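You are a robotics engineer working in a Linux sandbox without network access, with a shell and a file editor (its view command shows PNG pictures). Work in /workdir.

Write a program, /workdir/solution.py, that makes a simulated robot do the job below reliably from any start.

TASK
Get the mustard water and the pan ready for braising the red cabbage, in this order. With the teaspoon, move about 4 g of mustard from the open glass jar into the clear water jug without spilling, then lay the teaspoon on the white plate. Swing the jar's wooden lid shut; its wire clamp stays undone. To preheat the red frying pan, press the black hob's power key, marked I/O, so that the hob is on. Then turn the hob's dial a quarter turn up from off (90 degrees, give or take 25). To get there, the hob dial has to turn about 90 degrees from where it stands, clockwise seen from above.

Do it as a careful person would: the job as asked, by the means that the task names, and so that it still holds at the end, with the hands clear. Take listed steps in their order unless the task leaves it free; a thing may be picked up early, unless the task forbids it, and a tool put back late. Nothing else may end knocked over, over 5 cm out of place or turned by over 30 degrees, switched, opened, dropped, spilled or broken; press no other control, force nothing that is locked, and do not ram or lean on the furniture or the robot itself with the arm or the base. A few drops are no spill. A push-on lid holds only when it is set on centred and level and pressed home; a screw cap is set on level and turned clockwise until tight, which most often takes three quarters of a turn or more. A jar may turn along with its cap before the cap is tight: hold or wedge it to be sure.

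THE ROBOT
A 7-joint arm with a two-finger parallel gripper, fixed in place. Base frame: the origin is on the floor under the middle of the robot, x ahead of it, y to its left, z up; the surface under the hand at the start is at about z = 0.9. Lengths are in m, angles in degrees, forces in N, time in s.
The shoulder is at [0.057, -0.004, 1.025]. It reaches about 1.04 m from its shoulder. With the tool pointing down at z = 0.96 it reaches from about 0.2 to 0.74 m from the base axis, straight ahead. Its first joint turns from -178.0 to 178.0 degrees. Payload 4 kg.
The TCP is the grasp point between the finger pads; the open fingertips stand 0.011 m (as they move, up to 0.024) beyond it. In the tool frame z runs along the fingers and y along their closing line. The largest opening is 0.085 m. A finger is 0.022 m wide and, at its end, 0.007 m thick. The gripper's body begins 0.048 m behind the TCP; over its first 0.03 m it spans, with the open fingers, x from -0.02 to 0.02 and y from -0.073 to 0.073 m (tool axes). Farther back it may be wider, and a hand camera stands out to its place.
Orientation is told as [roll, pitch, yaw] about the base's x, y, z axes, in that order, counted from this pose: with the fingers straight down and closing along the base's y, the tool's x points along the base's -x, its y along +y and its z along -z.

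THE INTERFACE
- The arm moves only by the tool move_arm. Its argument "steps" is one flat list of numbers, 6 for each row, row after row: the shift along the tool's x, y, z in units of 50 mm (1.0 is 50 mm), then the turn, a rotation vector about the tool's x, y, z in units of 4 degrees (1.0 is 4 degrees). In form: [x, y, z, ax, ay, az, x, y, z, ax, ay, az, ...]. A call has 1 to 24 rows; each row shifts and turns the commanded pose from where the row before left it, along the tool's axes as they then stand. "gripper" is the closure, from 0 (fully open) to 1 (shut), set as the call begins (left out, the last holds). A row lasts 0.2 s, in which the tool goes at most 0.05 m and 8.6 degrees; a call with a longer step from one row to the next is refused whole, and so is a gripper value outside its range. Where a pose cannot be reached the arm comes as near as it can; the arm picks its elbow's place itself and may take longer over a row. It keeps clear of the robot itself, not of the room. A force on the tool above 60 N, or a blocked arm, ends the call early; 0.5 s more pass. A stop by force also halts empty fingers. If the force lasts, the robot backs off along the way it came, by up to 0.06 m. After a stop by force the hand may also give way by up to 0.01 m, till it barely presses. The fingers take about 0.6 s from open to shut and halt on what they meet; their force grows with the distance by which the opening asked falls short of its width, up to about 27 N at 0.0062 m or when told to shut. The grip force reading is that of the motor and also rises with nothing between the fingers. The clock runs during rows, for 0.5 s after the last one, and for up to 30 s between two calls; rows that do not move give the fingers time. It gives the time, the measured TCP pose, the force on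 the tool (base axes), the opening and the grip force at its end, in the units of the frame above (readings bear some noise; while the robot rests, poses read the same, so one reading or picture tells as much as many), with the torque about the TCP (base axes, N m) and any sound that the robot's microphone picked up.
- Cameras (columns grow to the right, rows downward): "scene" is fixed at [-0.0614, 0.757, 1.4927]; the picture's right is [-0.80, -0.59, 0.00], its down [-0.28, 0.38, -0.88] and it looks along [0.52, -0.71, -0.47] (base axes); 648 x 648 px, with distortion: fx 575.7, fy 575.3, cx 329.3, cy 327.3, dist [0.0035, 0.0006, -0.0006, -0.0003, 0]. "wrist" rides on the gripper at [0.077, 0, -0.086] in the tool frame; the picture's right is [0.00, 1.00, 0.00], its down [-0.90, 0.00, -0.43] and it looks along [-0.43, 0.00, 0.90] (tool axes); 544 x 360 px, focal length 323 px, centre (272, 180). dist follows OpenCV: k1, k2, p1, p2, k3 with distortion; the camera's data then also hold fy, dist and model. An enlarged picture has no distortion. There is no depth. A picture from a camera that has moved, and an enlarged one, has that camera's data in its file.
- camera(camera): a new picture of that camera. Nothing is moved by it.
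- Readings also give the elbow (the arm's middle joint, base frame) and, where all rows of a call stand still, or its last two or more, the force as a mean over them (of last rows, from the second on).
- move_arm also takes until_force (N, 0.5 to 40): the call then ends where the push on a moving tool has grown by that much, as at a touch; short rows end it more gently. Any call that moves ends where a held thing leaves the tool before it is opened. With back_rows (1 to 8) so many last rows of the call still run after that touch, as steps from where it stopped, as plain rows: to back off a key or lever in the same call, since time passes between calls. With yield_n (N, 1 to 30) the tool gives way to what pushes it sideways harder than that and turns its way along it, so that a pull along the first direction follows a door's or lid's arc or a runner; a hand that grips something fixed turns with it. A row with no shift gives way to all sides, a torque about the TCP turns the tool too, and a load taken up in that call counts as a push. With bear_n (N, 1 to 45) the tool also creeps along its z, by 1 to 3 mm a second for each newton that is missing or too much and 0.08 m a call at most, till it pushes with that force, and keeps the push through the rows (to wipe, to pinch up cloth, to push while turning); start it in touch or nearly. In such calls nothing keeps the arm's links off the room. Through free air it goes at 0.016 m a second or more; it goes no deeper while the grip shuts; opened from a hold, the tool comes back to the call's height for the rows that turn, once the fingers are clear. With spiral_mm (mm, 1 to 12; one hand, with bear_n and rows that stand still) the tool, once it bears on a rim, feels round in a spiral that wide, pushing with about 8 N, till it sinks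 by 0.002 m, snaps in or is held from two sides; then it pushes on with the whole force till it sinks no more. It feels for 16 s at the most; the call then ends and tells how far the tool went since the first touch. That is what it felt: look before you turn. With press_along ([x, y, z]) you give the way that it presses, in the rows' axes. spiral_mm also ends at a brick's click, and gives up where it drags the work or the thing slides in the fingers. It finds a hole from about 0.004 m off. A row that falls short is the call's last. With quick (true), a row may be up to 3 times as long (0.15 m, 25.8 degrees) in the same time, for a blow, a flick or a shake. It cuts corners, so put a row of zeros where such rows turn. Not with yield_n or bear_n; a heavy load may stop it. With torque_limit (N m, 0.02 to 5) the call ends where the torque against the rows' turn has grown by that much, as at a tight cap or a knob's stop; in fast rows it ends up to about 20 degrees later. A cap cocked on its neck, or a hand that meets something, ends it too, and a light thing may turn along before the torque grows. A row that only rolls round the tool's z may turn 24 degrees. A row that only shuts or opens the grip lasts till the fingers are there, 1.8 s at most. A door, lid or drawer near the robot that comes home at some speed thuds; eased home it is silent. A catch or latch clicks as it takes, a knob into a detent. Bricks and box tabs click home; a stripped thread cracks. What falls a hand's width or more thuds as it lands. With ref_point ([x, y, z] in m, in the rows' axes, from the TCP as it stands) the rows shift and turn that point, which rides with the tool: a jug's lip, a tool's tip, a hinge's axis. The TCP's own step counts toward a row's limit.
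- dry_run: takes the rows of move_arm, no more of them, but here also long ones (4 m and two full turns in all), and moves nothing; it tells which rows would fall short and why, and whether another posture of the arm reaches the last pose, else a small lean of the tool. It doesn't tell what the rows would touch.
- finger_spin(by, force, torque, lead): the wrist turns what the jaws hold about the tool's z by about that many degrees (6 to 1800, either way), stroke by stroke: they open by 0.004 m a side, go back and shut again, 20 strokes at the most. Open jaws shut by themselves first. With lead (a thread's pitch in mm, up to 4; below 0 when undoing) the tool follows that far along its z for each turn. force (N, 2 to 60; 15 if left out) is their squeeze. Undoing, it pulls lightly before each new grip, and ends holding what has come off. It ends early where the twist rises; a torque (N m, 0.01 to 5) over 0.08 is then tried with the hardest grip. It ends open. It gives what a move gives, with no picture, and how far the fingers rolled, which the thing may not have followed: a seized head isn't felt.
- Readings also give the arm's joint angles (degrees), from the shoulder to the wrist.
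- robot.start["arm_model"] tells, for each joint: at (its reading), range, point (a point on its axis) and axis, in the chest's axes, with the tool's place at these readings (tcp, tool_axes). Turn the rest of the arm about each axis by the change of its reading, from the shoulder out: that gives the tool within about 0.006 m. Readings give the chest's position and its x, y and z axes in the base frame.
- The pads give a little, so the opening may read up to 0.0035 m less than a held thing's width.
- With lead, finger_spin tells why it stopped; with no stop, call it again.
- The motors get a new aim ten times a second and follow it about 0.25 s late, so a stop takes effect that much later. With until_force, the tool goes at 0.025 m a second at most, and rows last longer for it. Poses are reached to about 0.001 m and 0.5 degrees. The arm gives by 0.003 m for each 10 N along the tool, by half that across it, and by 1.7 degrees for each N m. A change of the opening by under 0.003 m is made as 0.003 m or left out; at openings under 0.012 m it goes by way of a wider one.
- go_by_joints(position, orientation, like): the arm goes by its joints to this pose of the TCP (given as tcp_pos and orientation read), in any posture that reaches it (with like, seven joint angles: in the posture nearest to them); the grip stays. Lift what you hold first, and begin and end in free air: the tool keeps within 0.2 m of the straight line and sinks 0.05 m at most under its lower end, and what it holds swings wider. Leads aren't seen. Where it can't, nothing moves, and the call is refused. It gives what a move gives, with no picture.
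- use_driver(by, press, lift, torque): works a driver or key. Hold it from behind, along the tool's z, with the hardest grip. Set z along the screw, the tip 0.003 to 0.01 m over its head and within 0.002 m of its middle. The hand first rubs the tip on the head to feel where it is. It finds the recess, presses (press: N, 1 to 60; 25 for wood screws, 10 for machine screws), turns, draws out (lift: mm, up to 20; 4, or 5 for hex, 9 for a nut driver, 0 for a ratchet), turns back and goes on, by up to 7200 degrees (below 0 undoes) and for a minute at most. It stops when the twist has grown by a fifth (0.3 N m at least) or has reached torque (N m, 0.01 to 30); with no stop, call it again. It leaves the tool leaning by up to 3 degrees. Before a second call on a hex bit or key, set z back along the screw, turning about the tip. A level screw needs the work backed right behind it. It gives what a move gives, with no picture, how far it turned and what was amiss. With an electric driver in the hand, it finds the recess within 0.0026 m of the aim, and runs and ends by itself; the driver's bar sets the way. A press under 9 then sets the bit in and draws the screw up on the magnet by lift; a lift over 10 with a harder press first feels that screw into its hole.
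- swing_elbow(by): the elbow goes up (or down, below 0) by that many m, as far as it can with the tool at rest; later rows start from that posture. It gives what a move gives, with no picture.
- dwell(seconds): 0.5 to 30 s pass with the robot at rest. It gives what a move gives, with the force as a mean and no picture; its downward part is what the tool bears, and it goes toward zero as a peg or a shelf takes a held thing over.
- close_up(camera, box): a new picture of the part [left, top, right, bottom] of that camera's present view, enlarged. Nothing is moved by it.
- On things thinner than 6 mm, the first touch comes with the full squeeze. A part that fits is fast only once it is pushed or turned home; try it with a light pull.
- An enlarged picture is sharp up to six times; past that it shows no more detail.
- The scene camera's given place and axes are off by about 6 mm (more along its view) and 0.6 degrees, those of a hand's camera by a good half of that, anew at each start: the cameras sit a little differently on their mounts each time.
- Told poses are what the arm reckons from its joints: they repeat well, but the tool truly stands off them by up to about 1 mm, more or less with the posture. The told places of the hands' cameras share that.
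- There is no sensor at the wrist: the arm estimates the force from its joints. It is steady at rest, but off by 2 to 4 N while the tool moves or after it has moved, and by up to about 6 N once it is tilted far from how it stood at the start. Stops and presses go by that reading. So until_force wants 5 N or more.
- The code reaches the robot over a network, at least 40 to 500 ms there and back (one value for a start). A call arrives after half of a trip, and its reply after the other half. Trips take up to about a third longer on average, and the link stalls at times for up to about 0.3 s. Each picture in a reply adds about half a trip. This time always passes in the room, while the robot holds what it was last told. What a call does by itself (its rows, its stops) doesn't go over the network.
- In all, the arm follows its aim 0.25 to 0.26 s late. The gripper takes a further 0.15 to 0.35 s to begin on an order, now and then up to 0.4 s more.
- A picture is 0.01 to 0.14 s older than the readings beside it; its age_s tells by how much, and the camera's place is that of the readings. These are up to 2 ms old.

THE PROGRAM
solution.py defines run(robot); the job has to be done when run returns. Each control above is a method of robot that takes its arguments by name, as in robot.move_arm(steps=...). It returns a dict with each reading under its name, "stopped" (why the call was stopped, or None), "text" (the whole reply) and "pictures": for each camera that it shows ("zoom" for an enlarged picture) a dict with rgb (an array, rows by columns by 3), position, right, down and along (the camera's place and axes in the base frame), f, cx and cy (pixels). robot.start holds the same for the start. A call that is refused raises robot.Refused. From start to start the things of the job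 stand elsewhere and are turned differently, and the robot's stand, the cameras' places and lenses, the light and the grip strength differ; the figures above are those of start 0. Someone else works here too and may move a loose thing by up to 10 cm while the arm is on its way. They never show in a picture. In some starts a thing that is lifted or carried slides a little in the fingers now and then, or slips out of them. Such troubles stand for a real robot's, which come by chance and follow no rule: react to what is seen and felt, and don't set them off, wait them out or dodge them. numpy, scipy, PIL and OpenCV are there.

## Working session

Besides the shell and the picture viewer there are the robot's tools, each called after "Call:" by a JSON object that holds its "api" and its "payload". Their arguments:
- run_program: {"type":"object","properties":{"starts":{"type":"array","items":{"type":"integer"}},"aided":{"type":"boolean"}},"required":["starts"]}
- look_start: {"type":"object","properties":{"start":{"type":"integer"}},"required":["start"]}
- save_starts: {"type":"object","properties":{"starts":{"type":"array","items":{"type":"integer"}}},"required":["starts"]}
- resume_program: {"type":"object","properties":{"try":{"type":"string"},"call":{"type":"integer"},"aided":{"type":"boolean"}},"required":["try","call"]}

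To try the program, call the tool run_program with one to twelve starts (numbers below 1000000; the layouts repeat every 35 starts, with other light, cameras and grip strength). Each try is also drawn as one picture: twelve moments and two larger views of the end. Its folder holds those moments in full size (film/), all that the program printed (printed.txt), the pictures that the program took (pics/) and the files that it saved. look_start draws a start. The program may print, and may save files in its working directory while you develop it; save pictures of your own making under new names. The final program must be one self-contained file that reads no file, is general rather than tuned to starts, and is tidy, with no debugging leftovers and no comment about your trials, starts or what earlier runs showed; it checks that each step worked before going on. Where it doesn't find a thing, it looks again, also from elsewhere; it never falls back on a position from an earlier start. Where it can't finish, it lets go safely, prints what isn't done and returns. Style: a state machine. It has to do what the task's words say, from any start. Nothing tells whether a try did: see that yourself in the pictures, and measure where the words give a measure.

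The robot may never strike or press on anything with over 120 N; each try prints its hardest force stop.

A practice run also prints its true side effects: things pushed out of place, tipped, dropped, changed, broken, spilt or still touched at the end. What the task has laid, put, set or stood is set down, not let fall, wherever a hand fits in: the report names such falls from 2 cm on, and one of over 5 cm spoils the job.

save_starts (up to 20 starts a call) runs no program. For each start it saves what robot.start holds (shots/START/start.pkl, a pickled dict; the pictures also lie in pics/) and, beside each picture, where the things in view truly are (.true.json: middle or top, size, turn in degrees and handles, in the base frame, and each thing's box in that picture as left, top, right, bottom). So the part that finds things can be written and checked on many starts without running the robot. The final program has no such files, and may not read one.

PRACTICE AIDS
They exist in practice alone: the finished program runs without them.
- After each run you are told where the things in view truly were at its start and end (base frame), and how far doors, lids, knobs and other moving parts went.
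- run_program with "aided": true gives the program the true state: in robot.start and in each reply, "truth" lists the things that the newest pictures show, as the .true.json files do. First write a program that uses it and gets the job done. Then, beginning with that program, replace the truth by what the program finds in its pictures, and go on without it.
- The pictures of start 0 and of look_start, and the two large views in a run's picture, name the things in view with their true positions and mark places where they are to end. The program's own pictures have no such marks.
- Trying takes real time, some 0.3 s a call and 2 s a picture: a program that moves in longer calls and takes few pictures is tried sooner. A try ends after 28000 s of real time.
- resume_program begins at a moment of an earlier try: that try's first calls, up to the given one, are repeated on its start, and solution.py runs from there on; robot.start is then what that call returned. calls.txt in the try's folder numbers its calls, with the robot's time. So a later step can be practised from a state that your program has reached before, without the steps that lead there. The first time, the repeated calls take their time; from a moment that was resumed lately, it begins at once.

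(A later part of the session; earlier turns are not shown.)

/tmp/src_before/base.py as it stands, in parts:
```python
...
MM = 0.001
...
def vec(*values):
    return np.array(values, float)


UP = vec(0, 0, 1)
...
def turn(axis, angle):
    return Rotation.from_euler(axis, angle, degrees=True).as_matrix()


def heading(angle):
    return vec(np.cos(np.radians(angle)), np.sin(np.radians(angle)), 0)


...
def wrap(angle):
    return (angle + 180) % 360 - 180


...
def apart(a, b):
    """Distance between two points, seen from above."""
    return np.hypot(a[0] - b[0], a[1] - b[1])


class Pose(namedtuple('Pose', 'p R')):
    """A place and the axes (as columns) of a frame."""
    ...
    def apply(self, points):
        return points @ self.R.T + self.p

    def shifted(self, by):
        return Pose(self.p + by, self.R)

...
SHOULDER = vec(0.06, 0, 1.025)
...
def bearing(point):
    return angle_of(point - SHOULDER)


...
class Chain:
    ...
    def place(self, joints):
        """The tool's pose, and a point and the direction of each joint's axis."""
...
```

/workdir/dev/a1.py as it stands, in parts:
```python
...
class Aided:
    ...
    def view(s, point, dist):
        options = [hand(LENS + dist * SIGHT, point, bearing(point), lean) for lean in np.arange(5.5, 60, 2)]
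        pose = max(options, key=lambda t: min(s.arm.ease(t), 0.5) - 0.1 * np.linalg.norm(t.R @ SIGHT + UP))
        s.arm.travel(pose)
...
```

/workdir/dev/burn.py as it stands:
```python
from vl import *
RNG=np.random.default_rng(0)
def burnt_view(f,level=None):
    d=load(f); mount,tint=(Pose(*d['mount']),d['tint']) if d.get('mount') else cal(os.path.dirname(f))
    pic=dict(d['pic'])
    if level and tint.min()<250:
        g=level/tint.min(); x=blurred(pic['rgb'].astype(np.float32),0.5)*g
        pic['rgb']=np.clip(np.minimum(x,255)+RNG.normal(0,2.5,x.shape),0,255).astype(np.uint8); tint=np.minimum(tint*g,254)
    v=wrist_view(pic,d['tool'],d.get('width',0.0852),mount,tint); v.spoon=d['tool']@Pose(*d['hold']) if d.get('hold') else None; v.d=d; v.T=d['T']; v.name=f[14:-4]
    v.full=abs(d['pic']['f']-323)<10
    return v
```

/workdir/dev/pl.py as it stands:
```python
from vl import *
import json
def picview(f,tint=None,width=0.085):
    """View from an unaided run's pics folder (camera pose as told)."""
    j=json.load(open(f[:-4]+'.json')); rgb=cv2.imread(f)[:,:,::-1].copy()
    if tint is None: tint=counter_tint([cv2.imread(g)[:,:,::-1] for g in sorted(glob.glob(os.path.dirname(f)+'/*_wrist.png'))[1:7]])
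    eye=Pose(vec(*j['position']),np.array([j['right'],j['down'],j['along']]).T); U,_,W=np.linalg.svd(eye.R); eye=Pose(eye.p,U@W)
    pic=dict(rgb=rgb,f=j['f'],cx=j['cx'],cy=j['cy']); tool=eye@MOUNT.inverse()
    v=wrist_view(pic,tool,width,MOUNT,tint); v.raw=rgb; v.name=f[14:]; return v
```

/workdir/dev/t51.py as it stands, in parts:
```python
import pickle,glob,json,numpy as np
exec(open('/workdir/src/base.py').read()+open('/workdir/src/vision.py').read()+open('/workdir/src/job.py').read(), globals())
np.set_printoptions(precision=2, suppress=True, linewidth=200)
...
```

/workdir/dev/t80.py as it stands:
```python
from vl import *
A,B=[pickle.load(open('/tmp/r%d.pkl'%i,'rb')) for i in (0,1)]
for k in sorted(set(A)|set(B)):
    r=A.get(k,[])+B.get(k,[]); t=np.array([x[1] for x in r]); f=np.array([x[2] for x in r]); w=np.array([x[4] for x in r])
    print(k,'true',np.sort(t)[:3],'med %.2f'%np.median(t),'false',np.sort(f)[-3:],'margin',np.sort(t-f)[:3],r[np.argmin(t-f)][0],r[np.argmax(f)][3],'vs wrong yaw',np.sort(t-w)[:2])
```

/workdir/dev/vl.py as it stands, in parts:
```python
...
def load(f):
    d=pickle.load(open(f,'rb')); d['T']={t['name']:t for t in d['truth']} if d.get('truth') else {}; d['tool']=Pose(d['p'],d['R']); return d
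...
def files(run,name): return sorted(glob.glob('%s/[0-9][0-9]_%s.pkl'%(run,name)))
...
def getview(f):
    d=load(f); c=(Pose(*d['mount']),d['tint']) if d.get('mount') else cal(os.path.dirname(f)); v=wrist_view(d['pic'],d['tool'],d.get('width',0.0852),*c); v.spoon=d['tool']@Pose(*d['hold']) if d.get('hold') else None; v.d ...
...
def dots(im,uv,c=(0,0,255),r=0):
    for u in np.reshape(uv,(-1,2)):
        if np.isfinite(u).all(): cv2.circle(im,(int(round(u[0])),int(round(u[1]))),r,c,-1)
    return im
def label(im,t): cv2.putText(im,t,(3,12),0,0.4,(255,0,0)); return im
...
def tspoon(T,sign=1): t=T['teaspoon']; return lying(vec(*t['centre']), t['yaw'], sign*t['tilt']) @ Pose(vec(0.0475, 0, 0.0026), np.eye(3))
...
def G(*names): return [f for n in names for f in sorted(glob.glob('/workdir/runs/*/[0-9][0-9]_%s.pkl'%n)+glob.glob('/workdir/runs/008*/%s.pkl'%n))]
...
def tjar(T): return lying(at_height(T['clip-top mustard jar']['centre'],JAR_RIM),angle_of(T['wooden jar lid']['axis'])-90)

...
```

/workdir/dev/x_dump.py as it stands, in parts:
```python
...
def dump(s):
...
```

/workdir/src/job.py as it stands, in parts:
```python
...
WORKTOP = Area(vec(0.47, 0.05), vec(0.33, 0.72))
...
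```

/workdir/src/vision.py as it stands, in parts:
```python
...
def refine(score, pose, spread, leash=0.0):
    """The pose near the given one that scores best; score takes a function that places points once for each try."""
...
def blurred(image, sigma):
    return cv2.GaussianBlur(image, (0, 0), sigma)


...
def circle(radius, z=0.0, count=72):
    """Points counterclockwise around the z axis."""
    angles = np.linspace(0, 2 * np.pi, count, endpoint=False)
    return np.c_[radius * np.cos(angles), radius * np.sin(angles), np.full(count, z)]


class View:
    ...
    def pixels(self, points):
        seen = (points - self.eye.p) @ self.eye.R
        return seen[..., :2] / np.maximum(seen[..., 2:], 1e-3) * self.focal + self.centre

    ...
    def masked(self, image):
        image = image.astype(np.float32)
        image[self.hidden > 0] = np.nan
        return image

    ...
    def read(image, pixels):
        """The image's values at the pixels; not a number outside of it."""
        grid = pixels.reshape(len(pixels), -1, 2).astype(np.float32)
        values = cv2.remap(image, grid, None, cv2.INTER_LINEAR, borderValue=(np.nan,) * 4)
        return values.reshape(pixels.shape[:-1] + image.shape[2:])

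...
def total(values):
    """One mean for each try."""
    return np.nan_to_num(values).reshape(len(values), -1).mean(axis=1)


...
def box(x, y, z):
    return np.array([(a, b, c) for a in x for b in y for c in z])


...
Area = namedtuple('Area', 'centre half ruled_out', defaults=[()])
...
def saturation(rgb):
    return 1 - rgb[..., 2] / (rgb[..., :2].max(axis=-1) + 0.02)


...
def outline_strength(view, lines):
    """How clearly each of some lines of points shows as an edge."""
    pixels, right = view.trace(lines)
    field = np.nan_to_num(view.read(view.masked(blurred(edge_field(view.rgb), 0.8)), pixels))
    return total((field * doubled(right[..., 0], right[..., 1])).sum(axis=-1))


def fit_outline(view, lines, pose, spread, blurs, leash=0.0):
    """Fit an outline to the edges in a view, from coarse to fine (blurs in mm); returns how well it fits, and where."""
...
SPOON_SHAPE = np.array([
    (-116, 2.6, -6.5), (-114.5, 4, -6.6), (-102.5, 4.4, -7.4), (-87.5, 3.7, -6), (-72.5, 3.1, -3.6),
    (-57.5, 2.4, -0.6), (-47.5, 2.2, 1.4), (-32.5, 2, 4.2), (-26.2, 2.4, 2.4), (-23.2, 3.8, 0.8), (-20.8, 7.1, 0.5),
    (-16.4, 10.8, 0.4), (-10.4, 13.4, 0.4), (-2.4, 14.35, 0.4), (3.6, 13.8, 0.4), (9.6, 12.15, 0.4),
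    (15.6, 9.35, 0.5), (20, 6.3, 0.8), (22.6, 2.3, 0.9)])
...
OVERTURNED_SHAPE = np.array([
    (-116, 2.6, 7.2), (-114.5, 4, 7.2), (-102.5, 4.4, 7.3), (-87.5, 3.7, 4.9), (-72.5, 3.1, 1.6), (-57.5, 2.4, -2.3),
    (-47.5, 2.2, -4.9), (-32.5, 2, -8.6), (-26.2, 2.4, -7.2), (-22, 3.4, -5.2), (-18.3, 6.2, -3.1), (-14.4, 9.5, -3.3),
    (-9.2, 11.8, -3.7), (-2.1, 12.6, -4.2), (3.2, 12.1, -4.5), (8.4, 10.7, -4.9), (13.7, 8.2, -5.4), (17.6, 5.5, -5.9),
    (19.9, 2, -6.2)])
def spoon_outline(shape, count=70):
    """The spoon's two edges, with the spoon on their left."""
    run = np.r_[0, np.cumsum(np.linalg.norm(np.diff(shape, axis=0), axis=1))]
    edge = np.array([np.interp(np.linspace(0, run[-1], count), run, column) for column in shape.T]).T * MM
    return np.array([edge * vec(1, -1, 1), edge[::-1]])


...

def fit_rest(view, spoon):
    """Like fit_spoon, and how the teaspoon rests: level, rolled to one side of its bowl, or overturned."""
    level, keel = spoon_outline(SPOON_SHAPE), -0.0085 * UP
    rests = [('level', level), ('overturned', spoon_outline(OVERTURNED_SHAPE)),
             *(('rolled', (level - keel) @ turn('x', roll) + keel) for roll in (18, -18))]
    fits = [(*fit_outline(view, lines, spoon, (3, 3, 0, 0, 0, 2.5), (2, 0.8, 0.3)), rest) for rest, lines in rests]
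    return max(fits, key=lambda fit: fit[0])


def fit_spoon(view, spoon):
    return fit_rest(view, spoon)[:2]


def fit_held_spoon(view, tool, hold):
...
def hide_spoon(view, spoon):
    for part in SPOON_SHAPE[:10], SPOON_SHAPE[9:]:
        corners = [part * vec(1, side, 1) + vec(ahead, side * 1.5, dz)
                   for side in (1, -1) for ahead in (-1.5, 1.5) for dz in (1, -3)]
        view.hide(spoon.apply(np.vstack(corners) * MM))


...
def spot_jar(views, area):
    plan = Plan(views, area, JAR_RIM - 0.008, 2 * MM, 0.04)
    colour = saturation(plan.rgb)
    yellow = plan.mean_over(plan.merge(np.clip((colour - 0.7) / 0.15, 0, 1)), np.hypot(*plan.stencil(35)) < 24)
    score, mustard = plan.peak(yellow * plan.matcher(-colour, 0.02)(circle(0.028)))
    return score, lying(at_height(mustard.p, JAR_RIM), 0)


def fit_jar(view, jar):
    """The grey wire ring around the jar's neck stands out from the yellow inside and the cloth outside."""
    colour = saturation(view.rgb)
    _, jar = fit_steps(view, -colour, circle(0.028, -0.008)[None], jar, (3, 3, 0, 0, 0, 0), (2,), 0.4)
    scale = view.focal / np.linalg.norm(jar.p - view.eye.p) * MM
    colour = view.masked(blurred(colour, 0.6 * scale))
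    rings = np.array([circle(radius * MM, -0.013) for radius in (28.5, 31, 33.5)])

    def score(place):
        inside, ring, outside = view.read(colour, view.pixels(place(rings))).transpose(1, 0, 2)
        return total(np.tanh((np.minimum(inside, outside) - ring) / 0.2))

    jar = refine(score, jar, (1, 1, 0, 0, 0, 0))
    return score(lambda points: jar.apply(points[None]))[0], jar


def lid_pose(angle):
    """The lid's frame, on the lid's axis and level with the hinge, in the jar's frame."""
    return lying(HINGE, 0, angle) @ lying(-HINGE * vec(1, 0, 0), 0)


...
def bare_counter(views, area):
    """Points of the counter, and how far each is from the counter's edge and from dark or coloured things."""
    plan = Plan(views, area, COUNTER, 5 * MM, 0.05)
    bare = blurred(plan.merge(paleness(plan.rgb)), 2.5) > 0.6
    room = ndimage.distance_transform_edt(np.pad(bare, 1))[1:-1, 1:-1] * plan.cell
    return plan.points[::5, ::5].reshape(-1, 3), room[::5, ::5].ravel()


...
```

```bash
cd /workdir/dev && cat > t81.py <<'EOF'
from burn import *
from pl import picview
def fit_jar2(view, jar, reach=8):
    scale = view.focal / np.linalg.norm(jar.p - view.eye.p) * MM
    colour = view.masked(blurred(saturation(view.rgb), 0.6 * scale))
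    rings = np.array([circle(radius * MM, -0.013) for radius in (28.5, 31, 33.5)])
    def score(place):
        inside, ring, outside = view.read(colour, view.pixels(place(rings))).transpose(1, 0, 2)
        return total(np.tanh((np.minimum(inside, outside) - ring) / 0.2))
    steps=np.arange(-reach,reach+1)
    shifts = box(steps, steps, [0]) * MM
    jar = jar.shifted(shifts[np.argmax(score(lambda points: jar.apply(points) + shifts[:, None, None]))])
    jar = refine(score, jar, (0.5, 0.5, 0, 0, 0, 0))
    return score(lambda points: jar.apply(points[None]))[0], jar
rng=np.random.default_rng(1)
res=[]
for f in G('reach_jar','scoop','shut_lid','look_around'):
    if f[14:17]<'024' or f[14:17]=='028': continue
    d=load(f)
    if 'clip-top mustard jar' not in d['fresh'] or 'wooden jar lid' not in d['T'] or d['pic']['f']<340 or not d.get('mount'): continue
    j=tjar(d['T']); eye=d['tool']@Pose(*d['mount']); dist=np.linalg.norm(j.p-eye.p)
    size=360/d['pic']['f']*dist*d['pic']['rgb'].shape[0]/360
    if not 0.13<size<0.2: continue
    v=burnt_view(f)
    if v.spoon is not None: hide_spoon(v,v.spoon)
    px=v.pixels(j.p)
    g=j.shifted(np.r_[rng.uniform(-5,5,2),0]*MM)
    a=fit_jar(v,g); b=fit_jar2(v,g)
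    neg=[]
    for k in range(3):
        g=j.shifted(rng.uniform(16,70)*MM*heading(rng.uniform(0,360))); r=fit_jar2(v,g); r0=fit_jar(v,g)
        neg.append((r[0] if apart(r[1].p,j.p)>0.003 else 0, r0[0] if apart(r0[1].p,j.p)>0.003 else 0))
    res.append((f[14:],a[0],apart(a[1].p,j.p)*1000,b[0],apart(b[1].p,j.p)*1000,*np.max(neg,axis=0)))
R=np.array([r[1:] for r in res]); print(len(R))
print('old score low',np.sort(R[:,0])[:8],'err high',np.sort(R[:,1])[-8:])
print('new score low',np.sort(R[:,2])[:8],'err high',np.sort(R[:,3])[-8:])
print('neg new',np.sort(R[:,4])[-8:],'old',np.sort(R[:,5])[-8:])
for r in sorted(res,key=lambda r:r[3])[:6]+sorted(res,key=lambda r:-r[4])[:6]: print(r[0],np.array(r[1:]))
T={t['name']:t for t in json.load(open('/workdir/shots/22/pics/000_scene.true.json'))['things']} if 0 else None
EOF
time python t81.py; ls ../runs/037_start22/pics | tail -30 | tr '\n' ' '; grep -i jar ../runs/037_start22/*.txt | head
```

```text
174
old score low [-0.1  -0.09 -0.06 -0.02  0.    0.03  0.09  0.27] err high [ 5.17  6.06  6.36  6.44  6.79  7.63 10.78 12.1 ]
new score low [0.27 0.27 0.28 0.31 0.33 0.34 0.34 0.35] err high [2.05 2.09 2.13 2.16 2.17 2.18 2.24 5.16]
neg new [0.05 0.05 0.06 0.07 0.08 0.1  0.1  0.1 ] old [0.06 0.07 0.08 0.1  0.1  0.1  0.1  0.12]
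035_start116/15_reach_jar.pkl [0.27 1.89 0.27 2.05 0.02 0.02]
036_start351/29_reach_jar.pkl [0.27 5.17 0.27 5.16 0.03 0.03]
030_start105/22_reach_jar.pkl [0.28 0.07 0.28 0.07 0.01 0.03]
027_start7/18_reach_jar.pkl [0.31 1.67 0.31 1.67 0.03 0.03]
030_start118/15_reach_jar.pkl [0.33 1.08 0.33 1.08 0.02 0.01]
030_start111/22_reach_jar.pkl [0.33 1.91 0.34 1.9  0.03 0.01]
036_start351/29_reach_jar.pkl [0.27 5.17 0.27 5.16 0.03 0.03]
024_start11/44_shut_lid.pkl [ 0.41  2.24  0.41  2.24  0.03 -0.1 ]
027_start3/18_reach_jar.pkl [0.44 2.18 0.44 2.18 0.08 0.08]
024_start14/47_reach_jar.pkl [ 0.35  2.18  0.35  2.17  0.02 -0.  ]
025_start14/34_shut_lid.pkl [ 0.87  2.15  0.87  2.16 -0.02  0.  ]
027_start18/33_shut_lid.pkl [ 0.46  2.14  0.47  2.13 -0.03  0.  ]
196_wrist.json 196_wrist.png 197_zoom.json 197_zoom.png 199_zoom.json 199_zoom.png 203_wrist.json 203_wrist.png 204_zoom.json 204_zoom.png 207_zoom.json 207_zoom.png 211_wrist.json 211_wrist.png 212_zoom.json 212_zoom.png 214_zoom.json 214_zoom.png 218_wrist.json 218_wrist.png 220_zoom.json 220_zoom.png 222_zoom.json 222_zoom.png 226_wrist.json 226_wrist.png 227_zoom.json 227_zoom.png 229_zoom.json 229_zoom.png ../runs/037_start22/printed.txt:shut_lid: the jar is not where it was
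../runs/037_start22/printed.txt:shut_lid: the jar is not where it was
../runs/037_start22/printed.txt:shut_lid: the jar is not where it was
../runs/037_start22/printed.txt:shut_lid: the jar is not where it was
../runs/037_start22/printed.txt:shut_lid: the jar is not where it was
../runs/037_start22/printed.txt:shut_lid: the jar is not where it was
../runs/037_start22/printed.txt:shut_lid: the jar is not where it was
../runs/037_start22/printed.txt:shut_lid: the jar is not where it was
../runs/037_start22/printed.txt:shut_lid: the jar is not where it was
../runs/037_start22/printed.txt:shut_lid: the jar is not where it was
real	1m18.965s
user	1m18.149s
sys	0m0.369s
```

```bash
cd /workdir && python - <<'EOF'
import re
s=open('src/vision.py').read()
old=s[s.index('def fit_jar(view, jar):'):s.index('def lid_pose(angle):')]
new='''def fit_jar(view, jar):
    """The grey wire ring around the jar's neck stands out from the yellow inside and the cloth outside."""
    scale = view.focal / np.linalg.norm(jar.p - view.eye.p) * MM
    colour = view.masked(blurred(saturation(view.rgb), 0.6 * scale))
    rings = np.array([circle(radius * MM, -0.013) for radius in (28.5, 31, 33.5)])

    def score(place):
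        inside, ring, outside = view.read(colour, view.pixels(place(rings))).transpose(1, 0, 2)
        return total(np.tanh((np.minimum(inside, outside) - ring) / 0.2))

    shifts = box(range(-10, 11), range(-10, 11), [0]) * MM
    jar = jar.shifted(shifts[np.argmax(score(lambda points: jar.apply(points) + shifts[:, None, None]))])
    jar = refine(score, jar, (0.5, 0.5, 0, 0, 0, 0))
    return score(lambda points: jar.apply(points[None]))[0], jar


'''
open('src/vision.py','w').write(s.replace(old,new))
EOF
cd dev && cat > t82.py <<'EOF'
from pl import *
d='/workdir/runs/037_start22/pics/'
for a,b,c in (('226_wrist','227_zoom','229_zoom'),('218_wrist','220_zoom','222_zoom'),('211_wrist','212_zoom','214_zoom')):
    v=picview(d+a+'.png'); s,j=spot_jar([v],Area(v.eye.p[:2]+0*vec(0,0),0.3)); s2,j=fit_jar(picview(d+b+'.png'),j); s3,k=fit_jar(picview(d+c+'.png'),j)
    print(s,s2,s3,j.p*1000,(k.p-j.p)*1000)
EOF
python t82.py
```

```text
0.70391845703125 0.83897126 0.35532948 [ 703.44  298.49 1013.  ] [-0.96  3.26  0.  ]
0.6750568151473999 0.8400063 0.3492779 [ 703.54  298.8  1013.  ] [-1.2   3.01  0.  ]
0.70589679479599 0.83650357 0.37519282 [ 703.59  299.01 1013.  ] [-1.18  2.65  0.  ]
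```

```bash
cd /workdir/dev && cat t79.py t76.py; python t80.py
```

```text
from vl import *
D=pickle.load(open('/tmp/sv.pkl','rb')); part=int(sys.argv[1])
plan=Plan.__new__(Plan); plan.cell=2.5*MM
res={}
for d in D[part::2]:
    t=Pose(*d['t']); busy=d['busy']; clutter=np.where(d['seen'],busy,0.2)+d['unpale']/8; steel=busy*(1-d['sat'])
    near_t=np.hypot(*(d['points'][...,:2]-t.p[:2]).transpose(2,0,1)); best={}
    for yaw in range(0,360,6):
        x, y = plan.stencil(150, yaw)
        bowl, handle = np.hypot(x / 22, y / 14), np.hypot(x - np.clip(x, -113, -25), y)
        outside = (bowl > 1.4) & (handle > 11); near = outside & ((bowl < 2.1) | (handle < 22))
        ends = [near & (np.abs(y) < 8) & (side * x > 0) for side in (1, -1)]
        around = sum(share * region / region.sum() for share, region in zip((1, 0.3, 0.3), (near, *ends)))
        left, right = (np.maximum(plan.mean_over(busy, (bowl < 1) & (side * y > 3)),0) for side in (1, -1))
        h=np.maximum(plan.mean_over(steel, handle < 5),0); c=plan.weigh(clutter, around); tg=np.maximum(plan.mean_over(d['tang'][3.5],bowl<1),0)
        c2=plan.weigh(np.where(d['seen'],d['tang'][3.5]+busy/2,0.2)+d['unpale']/8,around)
        V={'old':np.cbrt(left*right*h)-c,'t*h':np.sqrt(1.5*tg*h)-c,'t*h-c2':np.sqrt(1.5*tg*h)-c2,'lr t h':np.cbrt(np.sqrt(left*right)*1.5*tg*h)-c,'lr t h-c2':np.cbrt(np.sqrt(left*right)*1.5*tg*h)-c2,'t t h-c2':np.cbrt((1.5*tg)**2*h)-c2}
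        for k,s in V.items():
            s=np.where(d['searched'],s,-9); b=best.setdefault(k,[-9,-9,None,-9])
            if abs(wrap(yaw-t.yaw))<10: b[0]=max(b[0],s[near_t<0.012].max())
            else: b[3]=max(b[3],s[near_t<0.13].max())
            f=np.where(near_t>0.13,s,-9)
            if f.max()>b[1]: b[1]=f.max(); b[2]=d['points'].reshape(-1,3)[f.argmax()][:2]
    for k,b in best.items(): res.setdefault((d['kind'],k),[]).append((d['name'],*b))
pickle.dump(res,open('/tmp/r%d.pkl'%part,'wb'))
from burn import *
res=pickle.load(open('/tmp/spoons.pkl','rb')); X=[]
for f,p,true,s,rest in res:
    v=burnt_view(f); p=Pose(*p); keel=-0.0085*UP
    shape=OVERTURNED_SHAPE if rest=='overturned' else SPOON_SHAPE
    bowl=spoon_outline(shape[9:],30)
    best=None
    for lines in ([bowl] if rest!='rolled' else [(bowl-keel)@turn('x',r)+keel for r in (18,-18)]):
        sides=outline_strength(v,p.apply(lines)); q=outline_strength(v,p.apply(lines.reshape(4,15,3)))
        if best is None or sides.min()>best[0]: best=(sides.min(),sides.mean(),q.min(),np.sort(q)[1])
    busy=np.linalg.norm(edge_field(v.rgb),axis=-1); g=np.array([[ (x,sd*y,0) for x in np.linspace(-12,12,9) for y in (3,5,7,9)] for sd in (1,-1)])*MM
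    b=np.nan_to_num(v.read(busy,v.pixels(p.apply(g)))).mean(axis=1).min()
    X.append((true,s,*best,b))
X=np.array(X); T=X[:,0]>0
for i,n in enumerate('score sidemin sidemean qmin q2 busy'.split(),1): print(n,'true',np.sort(X[T,i])[:8],'false',np.sort(X[~T,i])[-5:])
for k in np.argsort(np.where(T,X[:,2],9))[:6]: print(res[k][0][14:],res[k][4],X[k])
print({r:sum(1 for x in res if x[2] and x[4]==r) for r in ('level','rolled','overturned')})
ims=[]
for k in np.argsort(np.where(T,9,-X[:,2]))[:4]:
    r=res[k]; print(r[0][14:],r[4],X[k]); v=burnt_view(r[0]); ims.append(label(dots(np.ascontiguousarray(v.d['pic']['rgb'][:,:,::-1]),v.pixels(Pose(*r[1]).apply(spoon_outline(SPOON_SHAPE))),(255,0,0)),'%s %.2f'%(r[0][14:],r[3])))
out(ims,4,0.62)
('hover', 'lr t h') true [0.41 0.42 0.42] med 0.48 false [0.08 0.08 0.11] margin [0.34 0.36 0.38] 030_start111 [0.19 0.32] vs wrong yaw [0.1  0.12]
('hover', 'lr t h-c2') true [0.38 0.39 0.39] med 0.44 false [0.07 0.08 0.13] margin [0.31 0.33 0.34] 027_start8 [0.19 0.31] vs wrong yaw [0.07 0.09]
('hover', 'old') true [0.48 0.49 0.5 ] med 0.54 false [0.14 0.14 0.15] margin [0.34 0.38 0.4 ] 027_start8 [0.19 0.32] vs wrong yaw [0.12 0.13]
('hover', 't t h-c2') true [0.32 0.32 0.33] med 0.40 false [0.05 0.06 0.09] margin [0.28 0.3  0.3 ] 030_start111 [0.19 0.31] vs wrong yaw [0.05 0.07]
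('hover', 't*h') true [0.34 0.34 0.35] med 0.43 false [0.08 0.08 0.1 ] margin [0.27 0.31 0.32] 030_start111 [0.19 0.32] vs wrong yaw [0.09 0.11]
('hover', 't*h-c2') true [0.31 0.32 0.33] med 0.40 false [0.07 0.08 0.12] margin [0.26 0.27 0.28] 030_start111 [0.19 0.31] vs wrong yaw [0.06 0.08]
('survey', 'lr t h') true [0.23 0.24 0.36] med 0.45 false [0.29 0.31 0.31] margin [-0.01 -0.    0.09] 037_start26 [ 0.79 -0.53] vs wrong yaw [-0.    0.01]
('survey', 'lr t h-c2') true [0.25 0.26 0.35] med 0.44 false [0.31 0.31 0.32] margin [-0.05 -0.04  0.08] 039_start26 [ 0.76 -0.62] vs wrong yaw [-0.02  0.01]
('survey', 'old') true [0.31 0.33 0.43] med 0.53 false [0.38 0.46 0.47] margin [-0.02 -0.01  0.09] 039_start26 [ 0.76 -0.46] vs wrong yaw [0.01 0.01]
('survey', 't t h-c2') true [0.18 0.19 0.27] med 0.36 false [0.24 0.24 0.26] margin [-0.03 -0.03  0.07] 037_start26 [ 0.79 -0.53] vs wrong yaw [-0.02 -0.01]
('survey', 't*h') true [0.17 0.17 0.28] med 0.39 false [0.22 0.22 0.26] margin [0.01 0.01 0.06] 039_start26 [ 0.79 -0.53] vs wrong yaw [0.01 0.01]
('survey', 't*h-c2') true [0.18 0.19 0.28] med 0.37 false [0.27 0.27 0.27] margin [-0.08 -0.07  0.04] 039_start26 [ 0.76 -0.62] vs wrong yaw [-0.05 -0.02]
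```

```bash
cd /workdir && python - <<'EOF'
s=open('src/vision.py').read()
old=s[s.index('def fit_rest(view, spoon):'):s.index('def fit_spoon(view, spoon):')]
new='''def fit_rest(view, spoon):
    """Like fit_spoon, and how the teaspoon rests. Other long things fit its handle too, but not all of its bowl."""
    level, keel = spoon_outline(SPOON_SHAPE), -0.0085 * UP
    rests = [('level', level), ('overturned', spoon_outline(OVERTURNED_SHAPE)),
             *(('rolled', (level - keel) @ turn('x', roll) + keel) for roll in (18, -18))]
    fits = [(*fit_outline(view, lines, spoon, (3, 3, 0, 0, 0, 2.5), (2, 0.8, 0.3)), rest, lines)
            for rest, lines in rests]
    score, spoon, rest, lines = max(fits, key=lambda fit: fit[0])
    quarters = lines[lines[..., 0] > -0.023].reshape(4, -1, 3)
    return score * (outline_strength(view, spoon.apply(quarters)).min() > 0.07), spoon, rest


'''
open('src/vision.py','w').write(s.replace(old,new))
EOF
cd dev && cat > t83.py <<'EOF'
from burn import *
for sh in SPOON_SHAPE,OVERTURNED_SHAPE: L=spoon_outline(sh); print((L[...,0]>-0.023).sum(1), L[0,44:48,0])
res=pickle.load(open('/tmp/spoons.pkl','rb')); X=[]
for f,p,true,s,rest in res:
    v=burnt_view(f); p=Pose(*p); keel=-0.0085*UP; level=spoon_outline(SPOON_SHAPE)
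    cands={'level':[level],'overturned':[spoon_outline(OVERTURNED_SHAPE)],'rolled':[(level-keel)@turn('x',r)+keel for r in (18,-18)]}[rest]
    lines=max(cands,key=lambda l:outline_strength(v,p.apply(l)).sum())
    q=np.array([lines[0,-26:],lines[1,:26]]).reshape(4,-1,3)
    X.append((true,s,outline_strength(v,p.apply(q)).min()))
X=np.array(X); T=X[:,0]>0
print(np.sort(X[T,2])[:10], X[~T][np.argsort(X[~T,2])[-8:]])
EOF
python t83.py
```

```text
[25 25] [-0.02 -0.02 -0.02 -0.02]
[24 24] [-0.03 -0.02 -0.02 -0.02]
[0.   0.18 0.19 0.19 0.19 0.21 0.21 0.22 0.23 0.24] [[0.   0.29 0.  ]
 [0.   0.14 0.  ]
 [0.   0.21 0.  ]
 [0.   0.39 0.01]
 [0.   0.34 0.01]
 [0.   0.27 0.02]
 [0.   0.2  0.04]
 [0.   0.23 0.23]]
```

```bash
cd /workdir && python - <<'EOF'
s=open('src/vision.py').read()
s=s.replace("    quarters = lines[lines[..., 0] > -0.023].reshape(4, -1, 3)\n","    quarters = np.r_[lines[0, -26:], lines[1, :26]].reshape(4, -1, 3)\n")
open('src/vision.py','w').write(s)
EOF
cd dev && cat >> t83.py <<'EOF'
ims=[]
for k in [np.argmin(np.where(T,X[:,2],9)),np.argmax(np.where(T,-9,X[:,2]))]:
    r=res[k]; print(r[0][14:],r[4],X[k]); v=burnt_view(r[0]); ims.append(label(dots(np.ascontiguousarray(v.d['pic']['rgb'][:,:,::-1]),v.pixels(Pose(*r[1]).apply(spoon_outline(SPOON_SHAPE))),(255,0,0)),'%s %.2f'%(r[0][14:],r[3])))
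out(ims,2,1)
EOF
python t83.py | tail -2
```

```text
035_start387/12_turn_spoon.pkl rolled [1.   0.32 0.  ]
039_start26/28_cand.pkl rolled [0.   0.23 0.23]
```

View /workdir/view/a.png

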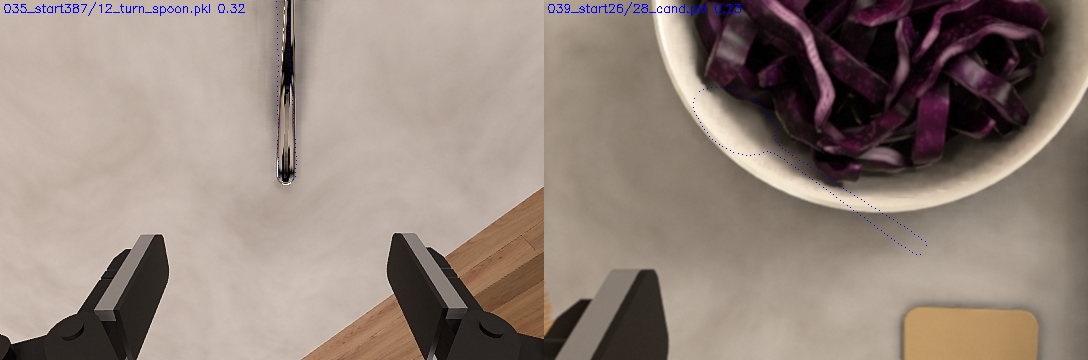

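```bash
cd /workdir/dev && cat > t84.py <<'EOF'
from pl import *
for n in range(30):
    T={t['name']:t for t in json.load(open('/workdir/shots/%d/pics/000_scene.true.json'%n))['things']}
    if n==27: 
        for k,t in T.items(): print(k,t.get('centre'),t.get('size'),t.get('yaw'),t.get('handles') or t.get('handle'))
    if 'teaspoon' not in T: print(n,'no spoon'); continue
    s=tspoon(T); b=s.apply(vec(-0.0525,0,0))
    near=sorted((apart(b,t['centre']),k) for k,t in T.items() if k!='teaspoon' and 'centre' in t)[:3]
    print(n,b[:2],'r %.2f'%apart(b,SHOULDER),'rel yaw %4.0f'%wrap(s.yaw-bearing(b)),[(k,round(d,2)) for d,k in near])
EOF
python t84.py
```

```text
0 [0.26 0.3 ] r 0.36 rel yaw -157 [('water jug', np.float64(0.24)), ('clip-top mustard jar', np.float64(0.39)), ('wooden jar lid', np.float64(0.41))]
1 [0.32 0.43] r 0.50 rel yaw  -36 [('water jug', np.float64(0.3)), ('heap of mustard', np.float64(0.3)), ('clip-top mustard jar', np.float64(0.33))]
2 [0.29 0.48] r 0.53 rel yaw -112 [('heap of mustard', np.float64(0.35)), ('water jug', np.float64(0.37)), ('clip-top mustard jar', np.float64(0.38))]
3 [0.29 0.31] r 0.39 rel yaw   67 [('water jug', np.float64(0.23)), ('clip-top mustard jar', np.float64(0.37)), ('wooden jar lid', np.float64(0.39))]
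4 [0.38 0.6 ] r 0.68 rel yaw   86 [('clip-top mustard jar', np.float64(0.34)), ('water jug', np.float64(0.4)), ('wooden jar lid', np.float64(0.41))]
5 [0.42 0.41] r 0.54 rel yaw -144 [('clip-top mustard jar', np.float64(0.29)), ('wooden jar lid', np.float64(0.33)), ('water jug', np.float64(0.4))]
6 [0.3 0.5] r 0.56 rel yaw -131 [('clip-top mustard jar', np.float64(0.37)), ('wooden jar lid', np.float64(0.42)), ('water jug', np.float64(0.46))]
7 [0.24 0.39] r 0.43 rel yaw   20 [('water jug', np.float64(0.3)), ('clip-top mustard jar', np.float64(0.41)), ('wooden jar lid', np.float64(0.45))]
8 [0.23 0.47] r 0.50 rel yaw  -14 [('water jug', np.float64(0.33)), ('clip-top mustard jar', np.float64(0.43)), ('wooden jar lid', np.float64(0.46))]
9 [0.41 0.4 ] r 0.53 rel yaw   47 [('heap of mustard', np.float64(0.21)), ('little mustard dish', np.float64(0.21)), ('wire clamp bow', np.float64(0.23))]
10 [0.35 0.4 ] r 0.49 rel yaw   88 [('water jug', np.float64(0.2)), ('heap of mustard', np.float64(0.27)), ('little mustard dish', np.float64(0.27))]
11 [0.43 0.26] r 0.45 rel yaw  -56 [('clip-top mustard jar', np.float64(0.27)), ('water jug', np.float64(0.29)), ('wooden jar lid', np.float64(0.29))]
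12 [0.38 0.13] r 0.34 rel yaw  -65 [('heap of mustard', np.float64(0.22)), ('little mustard dish', np.float64(0.22)), ('water jug', np.float64(0.23))]
13 [0.45 0.43] r 0.58 rel yaw   83 [('water jug', np.float64(0.21)), ('clip-top mustard jar', np.float64(0.26)), ('wooden jar lid', np.float64(0.28))]
14 [0.27 0.29] r 0.35 rel yaw   47 [('water jug', np.float64(0.2)), ('clip-top mustard jar', np.float64(0.38)), ('wooden jar lid', np.float64(0.4))]
15 [0.4  0.44] r 0.56 rel yaw  178 [('clip-top mustard jar', np.float64(0.29)), ('wooden jar lid', np.float64(0.35)), ('water jug', np.float64(0.41))]
16 [0.23 0.25] r 0.30 rel yaw   37 [('water jug', np.float64(0.22)), ('clip-top mustard jar', np.float64(0.43)), ('wooden jar lid', np.float64(0.44))]
17 [0.42 0.52] r 0.63 rel yaw -139 [('water jug', np.float64(0.24)), ('clip-top mustard jar', np.float64(0.29)), ('wooden jar lid', np.float64(0.36))]
18 [0.37 0.43] r 0.53 rel yaw  131 [('clip-top mustard jar', np.float64(0.29)), ('wooden jar lid', np.float64(0.33)), ('water jug', np.float64(0.34))]
19 [0.34 0.43] r 0.51 rel yaw   63 [('water jug', np.float64(0.28)), ('clip-top mustard jar', np.float64(0.32)), ('wooden jar lid', np.float64(0.37))]
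20 [0.42 0.22] r 0.43 rel yaw  130 [('water jug', np.float64(0.17)), ('clip-top mustard jar', np.float64(0.29)), ('wooden jar lid', np.float64(0.3))]
21 [0.41 0.29] r 0.46 rel yaw -108 [('water jug', np.float64(0.2)), ('clip-top mustard jar', np.float64(0.29)), ('wooden jar lid', np.float64(0.32))]
22 [0.28 0.47] r 0.52 rel yaw -127 [('water jug', np.float64(0.45)), ('clip-top mustard jar', np.float64(0.45)), ('wooden jar lid', np.float64(0.5))]
23 [0.39 0.43] r 0.54 rel yaw -109 [('wire clamp bow', np.float64(0.26)), ('wire clamp loop', np.float64(0.27)), ('utensil drawer', np.float64(0.28))]
24 [0.36 0.4 ] r 0.50 rel yaw  -69 [('clip-top mustard jar', np.float64(0.29)), ('water jug', np.float64(0.31)), ('wooden jar lid', np.float64(0.33))]
25 [0.3  0.51] r 0.56 rel yaw    9 [('water jug', np.float64(0.35)), ('clip-top mustard jar', np.float64(0.36)), ('wooden jar lid', np.float64(0.41))]
26 [0.25 0.51] r 0.54 rel yaw   60 [('heap of mustard', np.float64(0.41)), ('little mustard dish', np.float64(0.41)), ('clip-top mustard jar', np.float64(0.43))]
teaspoon [0.423, 0.236, 0.907] [0.14, 0.029, 0.014] -153.0 [[0.44, 0.245, 0.907]]
clip-top mustard jar [0.7, 0.301, 0.957] [0.084, 0.065, 0.112] -76.0 None
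water jug [0.367, 0.117, 0.972] [0.173, 0.12, 0.145] 0.0 [[0.447, 0.117, 0.98]]
side plate [0.394, -0.221, 0.91] [0.2, 0.197, 0.02] 8.0 None
wooden jar lid [0.72, 0.222, 1.022] None None [[0.722, 0.215, 1.031]]
hob power key [0.637, -0.195, 0.952] None None [[0.637, -0.195, 0.953]]
hob dial [0.637, -0.385, 0.965] None None [[0.637, -0.385, 0.969]]
27 [0.43 0.24] r 0.44 rel yaw  174 [('water jug', np.float64(0.14)), ('clip-top mustard jar', np.float64(0.28)), ('wooden jar lid', np.float64(0.29))]
28 [0.35 0.57] r 0.65 rel yaw   74 [('clip-top mustard jar', np.float64(0.34)), ('water jug', np.float64(0.36)), ('wooden jar lid', np.float64(0.4))]
29 [0.36 0.37] r 0.48 rel yaw    6 [('heap of mustard', np.float64(0.25)), ('little mustard dish', np.float64(0.25)), ('water jug', np.float64(0.28))]
```

View /workdir/shots/27/pics/000_scene.png

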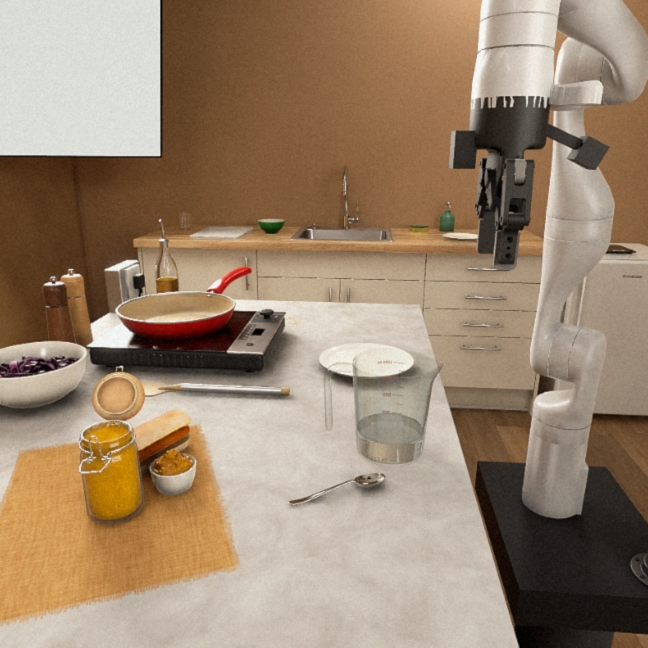

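```bash
cd /workdir && grep -H MOVED runs/0[123]*/log.txt | cut -c6-170 | awk '!s[$2$3$4$5$6$7]++' | head -50; cd dev; cat > t85.py <<'EOF'
from pl import *
for n in range(30):
    T={t['name']:t for t in json.load(open('/workdir/shots/%d/pics/000_scene.true.json'%n))['things']}
    print(n,[(k[:9],T[k]['centre'][:2],T[k]['yaw']) for k in ('water jug','side plate','clip-top mustard jar') if k in T])
s=pickle.load(open('/workdir/shots/0/start.pkl','rb')); print(s['arm_model']['range'])
EOF
python t85.py
```

```text
011_start1/log.txt:MOVED clip-top mustard jar [0.65, 0.351, 0.957] [0.646, 0.35, 0.957] -76.0 -71.0
011_start1/log.txt:MOVED wire clamp lever [0.637, 0.401, 1.017] [0.629, 0.399, 1.017] None None
011_start1/log.txt:MOVED wire clamp loop [0.634, 0.413, 1.006] [0.626, 0.41, 1.006] None None
011_start1/log.txt:MOVED heap of mustard [0.595, 0.293, 0.927] [0.595, 0.301, 0.927] None None
011_start1/log.txt:MOVED wire clamp bow [0.63, 0.427, 1.007] [0.621, 0.424, 1.007] None None
011_start1/log.txt:MOVED little mustard dish [0.595, 0.293, 0.918] [0.596, 0.301, 0.918] -93.0 48.0
011_start1/log.txt:MOVED clip-top mustard jar [0.646, 0.35, 0.957] [0.641, 0.347, 0.957] -71.0 -68.0
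011_start1/log.txt:MOVED wire clamp lever [0.629, 0.399, 1.017] [0.622, 0.395, 1.017] None None
011_start1/log.txt:MOVED wire clamp loop [0.626, 0.41, 1.006] [0.617, 0.406, 1.005] None None
011_start1/log.txt:MOVED wire clamp bow [0.621, 0.424, 1.006] [0.612, 0.42, 1.006] None None
011_start1/log.txt:MOVED wooden jar lid [0.672, 0.271, 1.022] [0.642, 0.346, 1.022] None None
011_start1/log.txt:MOVED red cabbage shred [0.913, -0.009, 0.954] [0.904, 0.01, 0.945] -123.0 176.0
011_start1/log.txt:MOVED red cabbage shred [0.904, 0.01, 0.945] [0.891, 0.038, 0.954] 176.0 126.0
011_start1/log.txt:MOVED red cabbage shred [0.891, 0.038, 0.954] [0.917, -0.01, 0.947] 126.0 32.0
011_start1/log.txt:MOVED red cabbage shred [0.917, -0.01, 0.947] [0.908, -0.003, 0.921] 32.0 -35.0
011_start1/log.txt:MOVED red cabbage shred [0.908, -0.003, 0.921] [0.901, 0.027, 0.938] -35.0 108.0
011_start1/log.txt:MOVED red cabbage shred [0.901, 0.027, 0.938] [0.913, -0.009, 0.954] 108.0 -123.0
011_start10/log.txt:MOVED clip-top mustard jar [0.649, 0.351, 0.957] [0.642, 0.346, 0.957] -74.0 -67.0
011_start10/log.txt:MOVED wire clamp lever [0.634, 0.4, 1.017] [0.621, 0.394, 1.017] None None
011_start10/log.txt:MOVED wire clamp loop [0.631, 0.412, 1.006] [0.616, 0.404, 1.005] None None
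011_start10/log.txt:MOVED wire clamp bow [0.627, 0.426, 1.006] [0.611, 0.418, 1.006] None None
011_start10/log.txt:MOVED wooden jar lid [0.674, 0.271, 1.022] [0.642, 0.345, 1.021] None None
011_start10/log.txt:MOVED red cabbage shred [0.928, -0.009, 0.953] [0.914, 0.027, 0.943] 112.0 160.0
011_start10/log.txt:MOVED red cabbage shred [0.914, 0.027, 0.943] [0.925, 0.078, 0.959] 160.0 -137.0
011_start7/log.txt:MOVED wooden jar lid [0.67, 0.272, 1.022] [0.65, 0.35, 1.022] None None
011_start7/log.txt:MOVED heap of mustard [0.593, 0.295, 0.927] [0.591, 0.29, 0.927] None None
011_start7/log.txt:MOVED little mustard dish [0.592, 0.295, 0.918] [0.592, 0.29, 0.918] 168.0 -38.0
011_start9/log.txt:SPOON MOVED
011_start9/log.txt:MOVED little mustard dish [0.596, 0.304, 0.918] [0.598, 0.299, 0.918] 100.0 -113.0
011_start9/log.txt:MOVED red cabbage shred [0.909, 0.016, 0.936] [0.892, 0.054, 0.939] 66.0 -121.0
013_start12/log.txt:MOVED heap of mustard [0.595, 0.093, 0.927] [0.594, 0.1, 0.927] None None
013_start12/log.txt:MOVED little mustard dish [0.595, 0.093, 0.918] [0.595, 0.099, 0.918] -95.0 -51.0
013_start12/log.txt:MOVED red cabbage shred [0.913, -0.209, 0.954] [0.904, -0.19, 0.945] -123.0 176.0
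013_start12/log.txt:MOVED red cabbage shred [0.904, -0.19, 0.945] [0.917, -0.21, 0.947] 176.0 32.0
013_start12/log.txt:MOVED red cabbage shred [0.917, -0.21, 0.947] [0.913, -0.209, 0.954] 32.0 -123.0
013_start12/log.txt:MOVED red cabbage shred [0.928, -0.209, 0.953] [0.914, -0.173, 0.943] 112.0 160.0
013_start12/log.txt:MOVED red cabbage shred [0.914, -0.173, 0.943] [0.913, -0.209, 0.954] 160.0 -123.0
013_start12/log.txt:MOVED red cabbage shred [0.94, -0.207, 0.952] [0.913, -0.209, 0.954] 111.0 -123.0
013_start3/log.txt:MOVED heap of mustard [0.592, 0.295, 0.927] [0.595, 0.3, 0.927] None None
013_start3/log.txt:MOVED red cabbage shred [0.925, 0.078, 0.959] [0.913, -0.009, 0.954] -137.0 -123.0
013_start8/log.txt:MOVED little mustard dish [0.595, 0.343, 0.918] [0.591, 0.345, 0.918] -93.0 147.0
013_start8/log.txt:MOVED heap of mustard [0.592, 0.344, 0.927] [0.596, 0.35, 0.927] None None
013_start8/log.txt:MOVED little mustard dish [0.591, 0.345, 0.918] [0.595, 0.349, 0.919] 147.0 -108.0
013_start8/log.txt:MOVED red cabbage shred [0.891, 0.106, 0.935] [0.891, 0.088, 0.954] 21.0 126.0
013_start8/log.txt:MOVED red cabbage shred [0.891, 0.088, 0.954] [0.892, 0.104, 0.939] 126.0 -121.0
022_start10/log.txt:MOVED-FAKE teaspoon by 133
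022_start10/log.txt:MOVED teaspoon fake 133
022_start10/log.txt:MOVED-FAKE jar by 217
022_start10/log.txt:MOVED jar fake 217
022_start10/log.txt:MOVED-FAKE plate by 224
0 [('water jug', [0.329, 0.067], -115.0), ('side plat', [0.344, -0.195], 3.0), ('clip-top ', [0.65, 0.351], -76.0)]
1 [('water jug', [0.32, 0.128], -171.0), ('side plat', [0.38, -0.205], -172.0), ('clip-top ', [0.65, 0.351], -76.0)]
2 [('water jug', [0.316, 0.108], -161.0), ('side plat', [0.348, -0.113], -91.0), ('clip-top ', [0.65, 0.351], -76.0)]
3 [('water jug', [0.344, 0.088], -54.0), ('side plat', [0.36, -0.311], -38.0), ('clip-top ', [0.65, 0.351], -76.0)]
4 [('water jug', [0.378, 0.202], 1.0), ('side plat', [0.4, -0.192], -25.0), ('clip-top ', [0.65, 0.401], -76.0)]
5 [('water jug', [0.352, 0.007], 100.0), ('side plat', [0.439, -0.278], -144.0), ('clip-top ', [0.7, 0.351], -76.0)]
6 [('water jug', [0.318, 0.043], -23.0), ('side plat', [0.364, -0.321], 33.0), ('clip-top ', [0.65, 0.401], -76.0)]
7 [('water jug', [0.334, 0.111], 121.0), ('side plat', [0.362, -0.226], 35.0), ('clip-top ', [0.65, 0.351], -76.0)]
8 [('water jug', [0.346, 0.157], 158.0), ('side plat', [0.35, -0.187], 99.0), ('clip-top ', [0.65, 0.401], -76.0)]
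9 [('water jug', [0.366, 0.105], -94.0), ('side plat', [0.371, -0.192], 174.0), ('clip-top ', [0.65, 0.351], -76.0)]
10 [('water jug', [0.327, 0.206], -13.0), ('side plat', [0.393, -0.252], 13.0), ('clip-top ', [0.65, 0.351], -76.0)]
11 [('water jug', [0.343, -0.015], -101.0), ('side plat', [0.437, -0.247], -99.0), ('clip-top ', [0.7, 0.301], -76.0)]
12 [('water jug', [0.339, -0.099], 9.0), ('side plat', [0.389, -0.435], -121.0), ('clip-top ', [0.65, 0.151], -76.0)]
13 [('water jug', [0.344, 0.25], -99.0), ('side plat', [0.472, -0.204], -84.0), ('clip-top ', [0.7, 0.451], -76.0)]
14 [('water jug', [0.34, 0.099], -19.0), ('side plat', [0.425, -0.316], 177.0), ('clip-top ', [0.65, 0.351], -76.0)]
15 [('water jug', [0.349, 0.042], -13.0), ('side plat', [0.398, -0.223], 7.0), ('clip-top ', [0.65, 0.301], -76.0)]
16 [('water jug', [0.367, 0.073], 175.0), ('side plat', [0.351, -0.226], 76.0), ('clip-top ', [0.65, 0.351], -76.0)]
17 [('water jug', [0.282, 0.33], 97.0), ('side plat', [0.325, -0.274], -88.0), ('clip-top ', [0.65, 0.351], -76.0)]
18 [('water jug', [0.335, 0.093], 145.0), ('side plat', [0.377, -0.225], -48.0), ('clip-top ', [0.65, 0.351], -76.0)]
19 [('water jug', [0.328, 0.143], 162.0), ('side plat', [0.411, -0.188], -106.0), ('clip-top ', [0.65, 0.351], -76.0)]
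20 [('water jug', [0.418, 0.048], -10.0), ('side plat', [0.42, -0.336], -141.0), ('clip-top ', [0.7, 0.301], -76.0)]
21 [('water jug', [0.375, 0.097], -146.0), ('side plat', [0.392, -0.359], 164.0), ('clip-top ', [0.7, 0.301], -76.0)]
22 [('water jug', [0.383, 0.032], -171.0), ('side plat', [0.417, -0.256], 109.0), ('clip-top ', [0.7, 0.301], -76.0)]
23 [('water jug', [0.307, 0.02], 95.0), ('side plat', [0.347, -0.275], 161.0), ('clip-top ', [0.65, 0.251], -76.0)]
24 [('water jug', [0.357, 0.091], 122.0), ('side plat', [0.397, -0.272], -54.0), ('clip-top ', [0.65, 0.351], -76.0)]
25 [('water jug', [0.337, 0.157], -131.0), ('side plat', [0.395, -0.166], -22.0), ('clip-top ', [0.65, 0.401], -76.0)]
26 [('water jug', [0.346, 0.049], 167.0), ('side plat', [0.362, -0.224], 35.0), ('clip-top ', [0.65, 0.351], -76.0)]
27 [('water jug', [0.367, 0.117], 0.0), ('side plat', [0.394, -0.221], 8.0), ('clip-top ', [0.7, 0.301], -76.0)]
28 [('water jug', [0.339, 0.214], 128.0), ('side plat', [0.42, -0.171], -91.0), ('clip-top ', [0.65, 0.401], -76.0)]
29 [('water jug', [0.334, 0.092], 91.0), ('side plat', [0.294, -0.363], -85.0), ('clip-top ', [0.65, 0.351], -76.0)]
[[-175.0, 175.0], [-126.0, 126.0], [-175.0, 175.0], [2.0, 145.0], [-175.0, 175.0], [-117.0, 117.0], [-175.0, 175.0]]
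```

```bash
cd /workdir && grep -H "^MOVED" runs/02[4-79]*/log.txt runs/03*/log.txt | grep -v -i "fake\|shred\|clamp\|heap\|dish\|lid" | cut -c6-130 | head -20; cd dev; cat > t86.py <<'EOF'
from pl import *
# spoon moves between survey and first pinch, and the counters for offline planning
C={}
for r in sorted(glob.glob('/workdir/runs/0[23]*')):
    k=r[14:17]; n=int(r[23:])%35
    if k in('027','030','035'):
        fs=files(r,'look_around'); vs=[getview(f) for f in fs[:6]]; C[n]=bare_counter(vs,WORKTOP)
        T=[load(f)['T'] for f in sorted(glob.glob(r+'/[0-9][0-9]_take_spoon.pkl')+glob.glob(r+'/[0-9][0-9]_turn_spoon.pkl'))[:3]]
        P=[t['teaspoon'] for t in T if 'teaspoon' in t]
        if apart(P[0]['centre'],P[-1]['centre'])>0.01: print(r[14:],P[0]['centre'],P[0]['yaw'],P[-1]['centre'],P[-1]['yaw'])
    if k=='037':
        vs=[picview(f) for f in sorted(glob.glob(r+'/pics/*_wrist.png'))[1:7]]; C[n]=bare_counter(vs,WORKTOP)
pickle.dump(C,open('/tmp/counters.pkl','wb')); print(sorted(C))
EOF
python t86.py
```

```text
027_start7 [0.241, 0.399, 0.907] 85.0 [0.229, 0.321, 0.907] 86.0
030_start111 [0.299, 0.5, 0.907] -66.0 [0.404, 0.527, 0.907] -107.0
030_start150 [0.343, 0.405, 0.907] 142.0 [0.354, 0.464, 0.907] 136.0
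035_start387 [0.296, 0.474, 0.907] -48.0 [0.34, 0.418, 0.907] -48.0
[0, 1, 2, 3, 4, 5, 6, 7, 8, 9, 10, 11, 12, 13, 14, 15, 16, 17, 18, 19, 20, 21, 22, 23, 24, 25, 26, 27, 28, 29]
```

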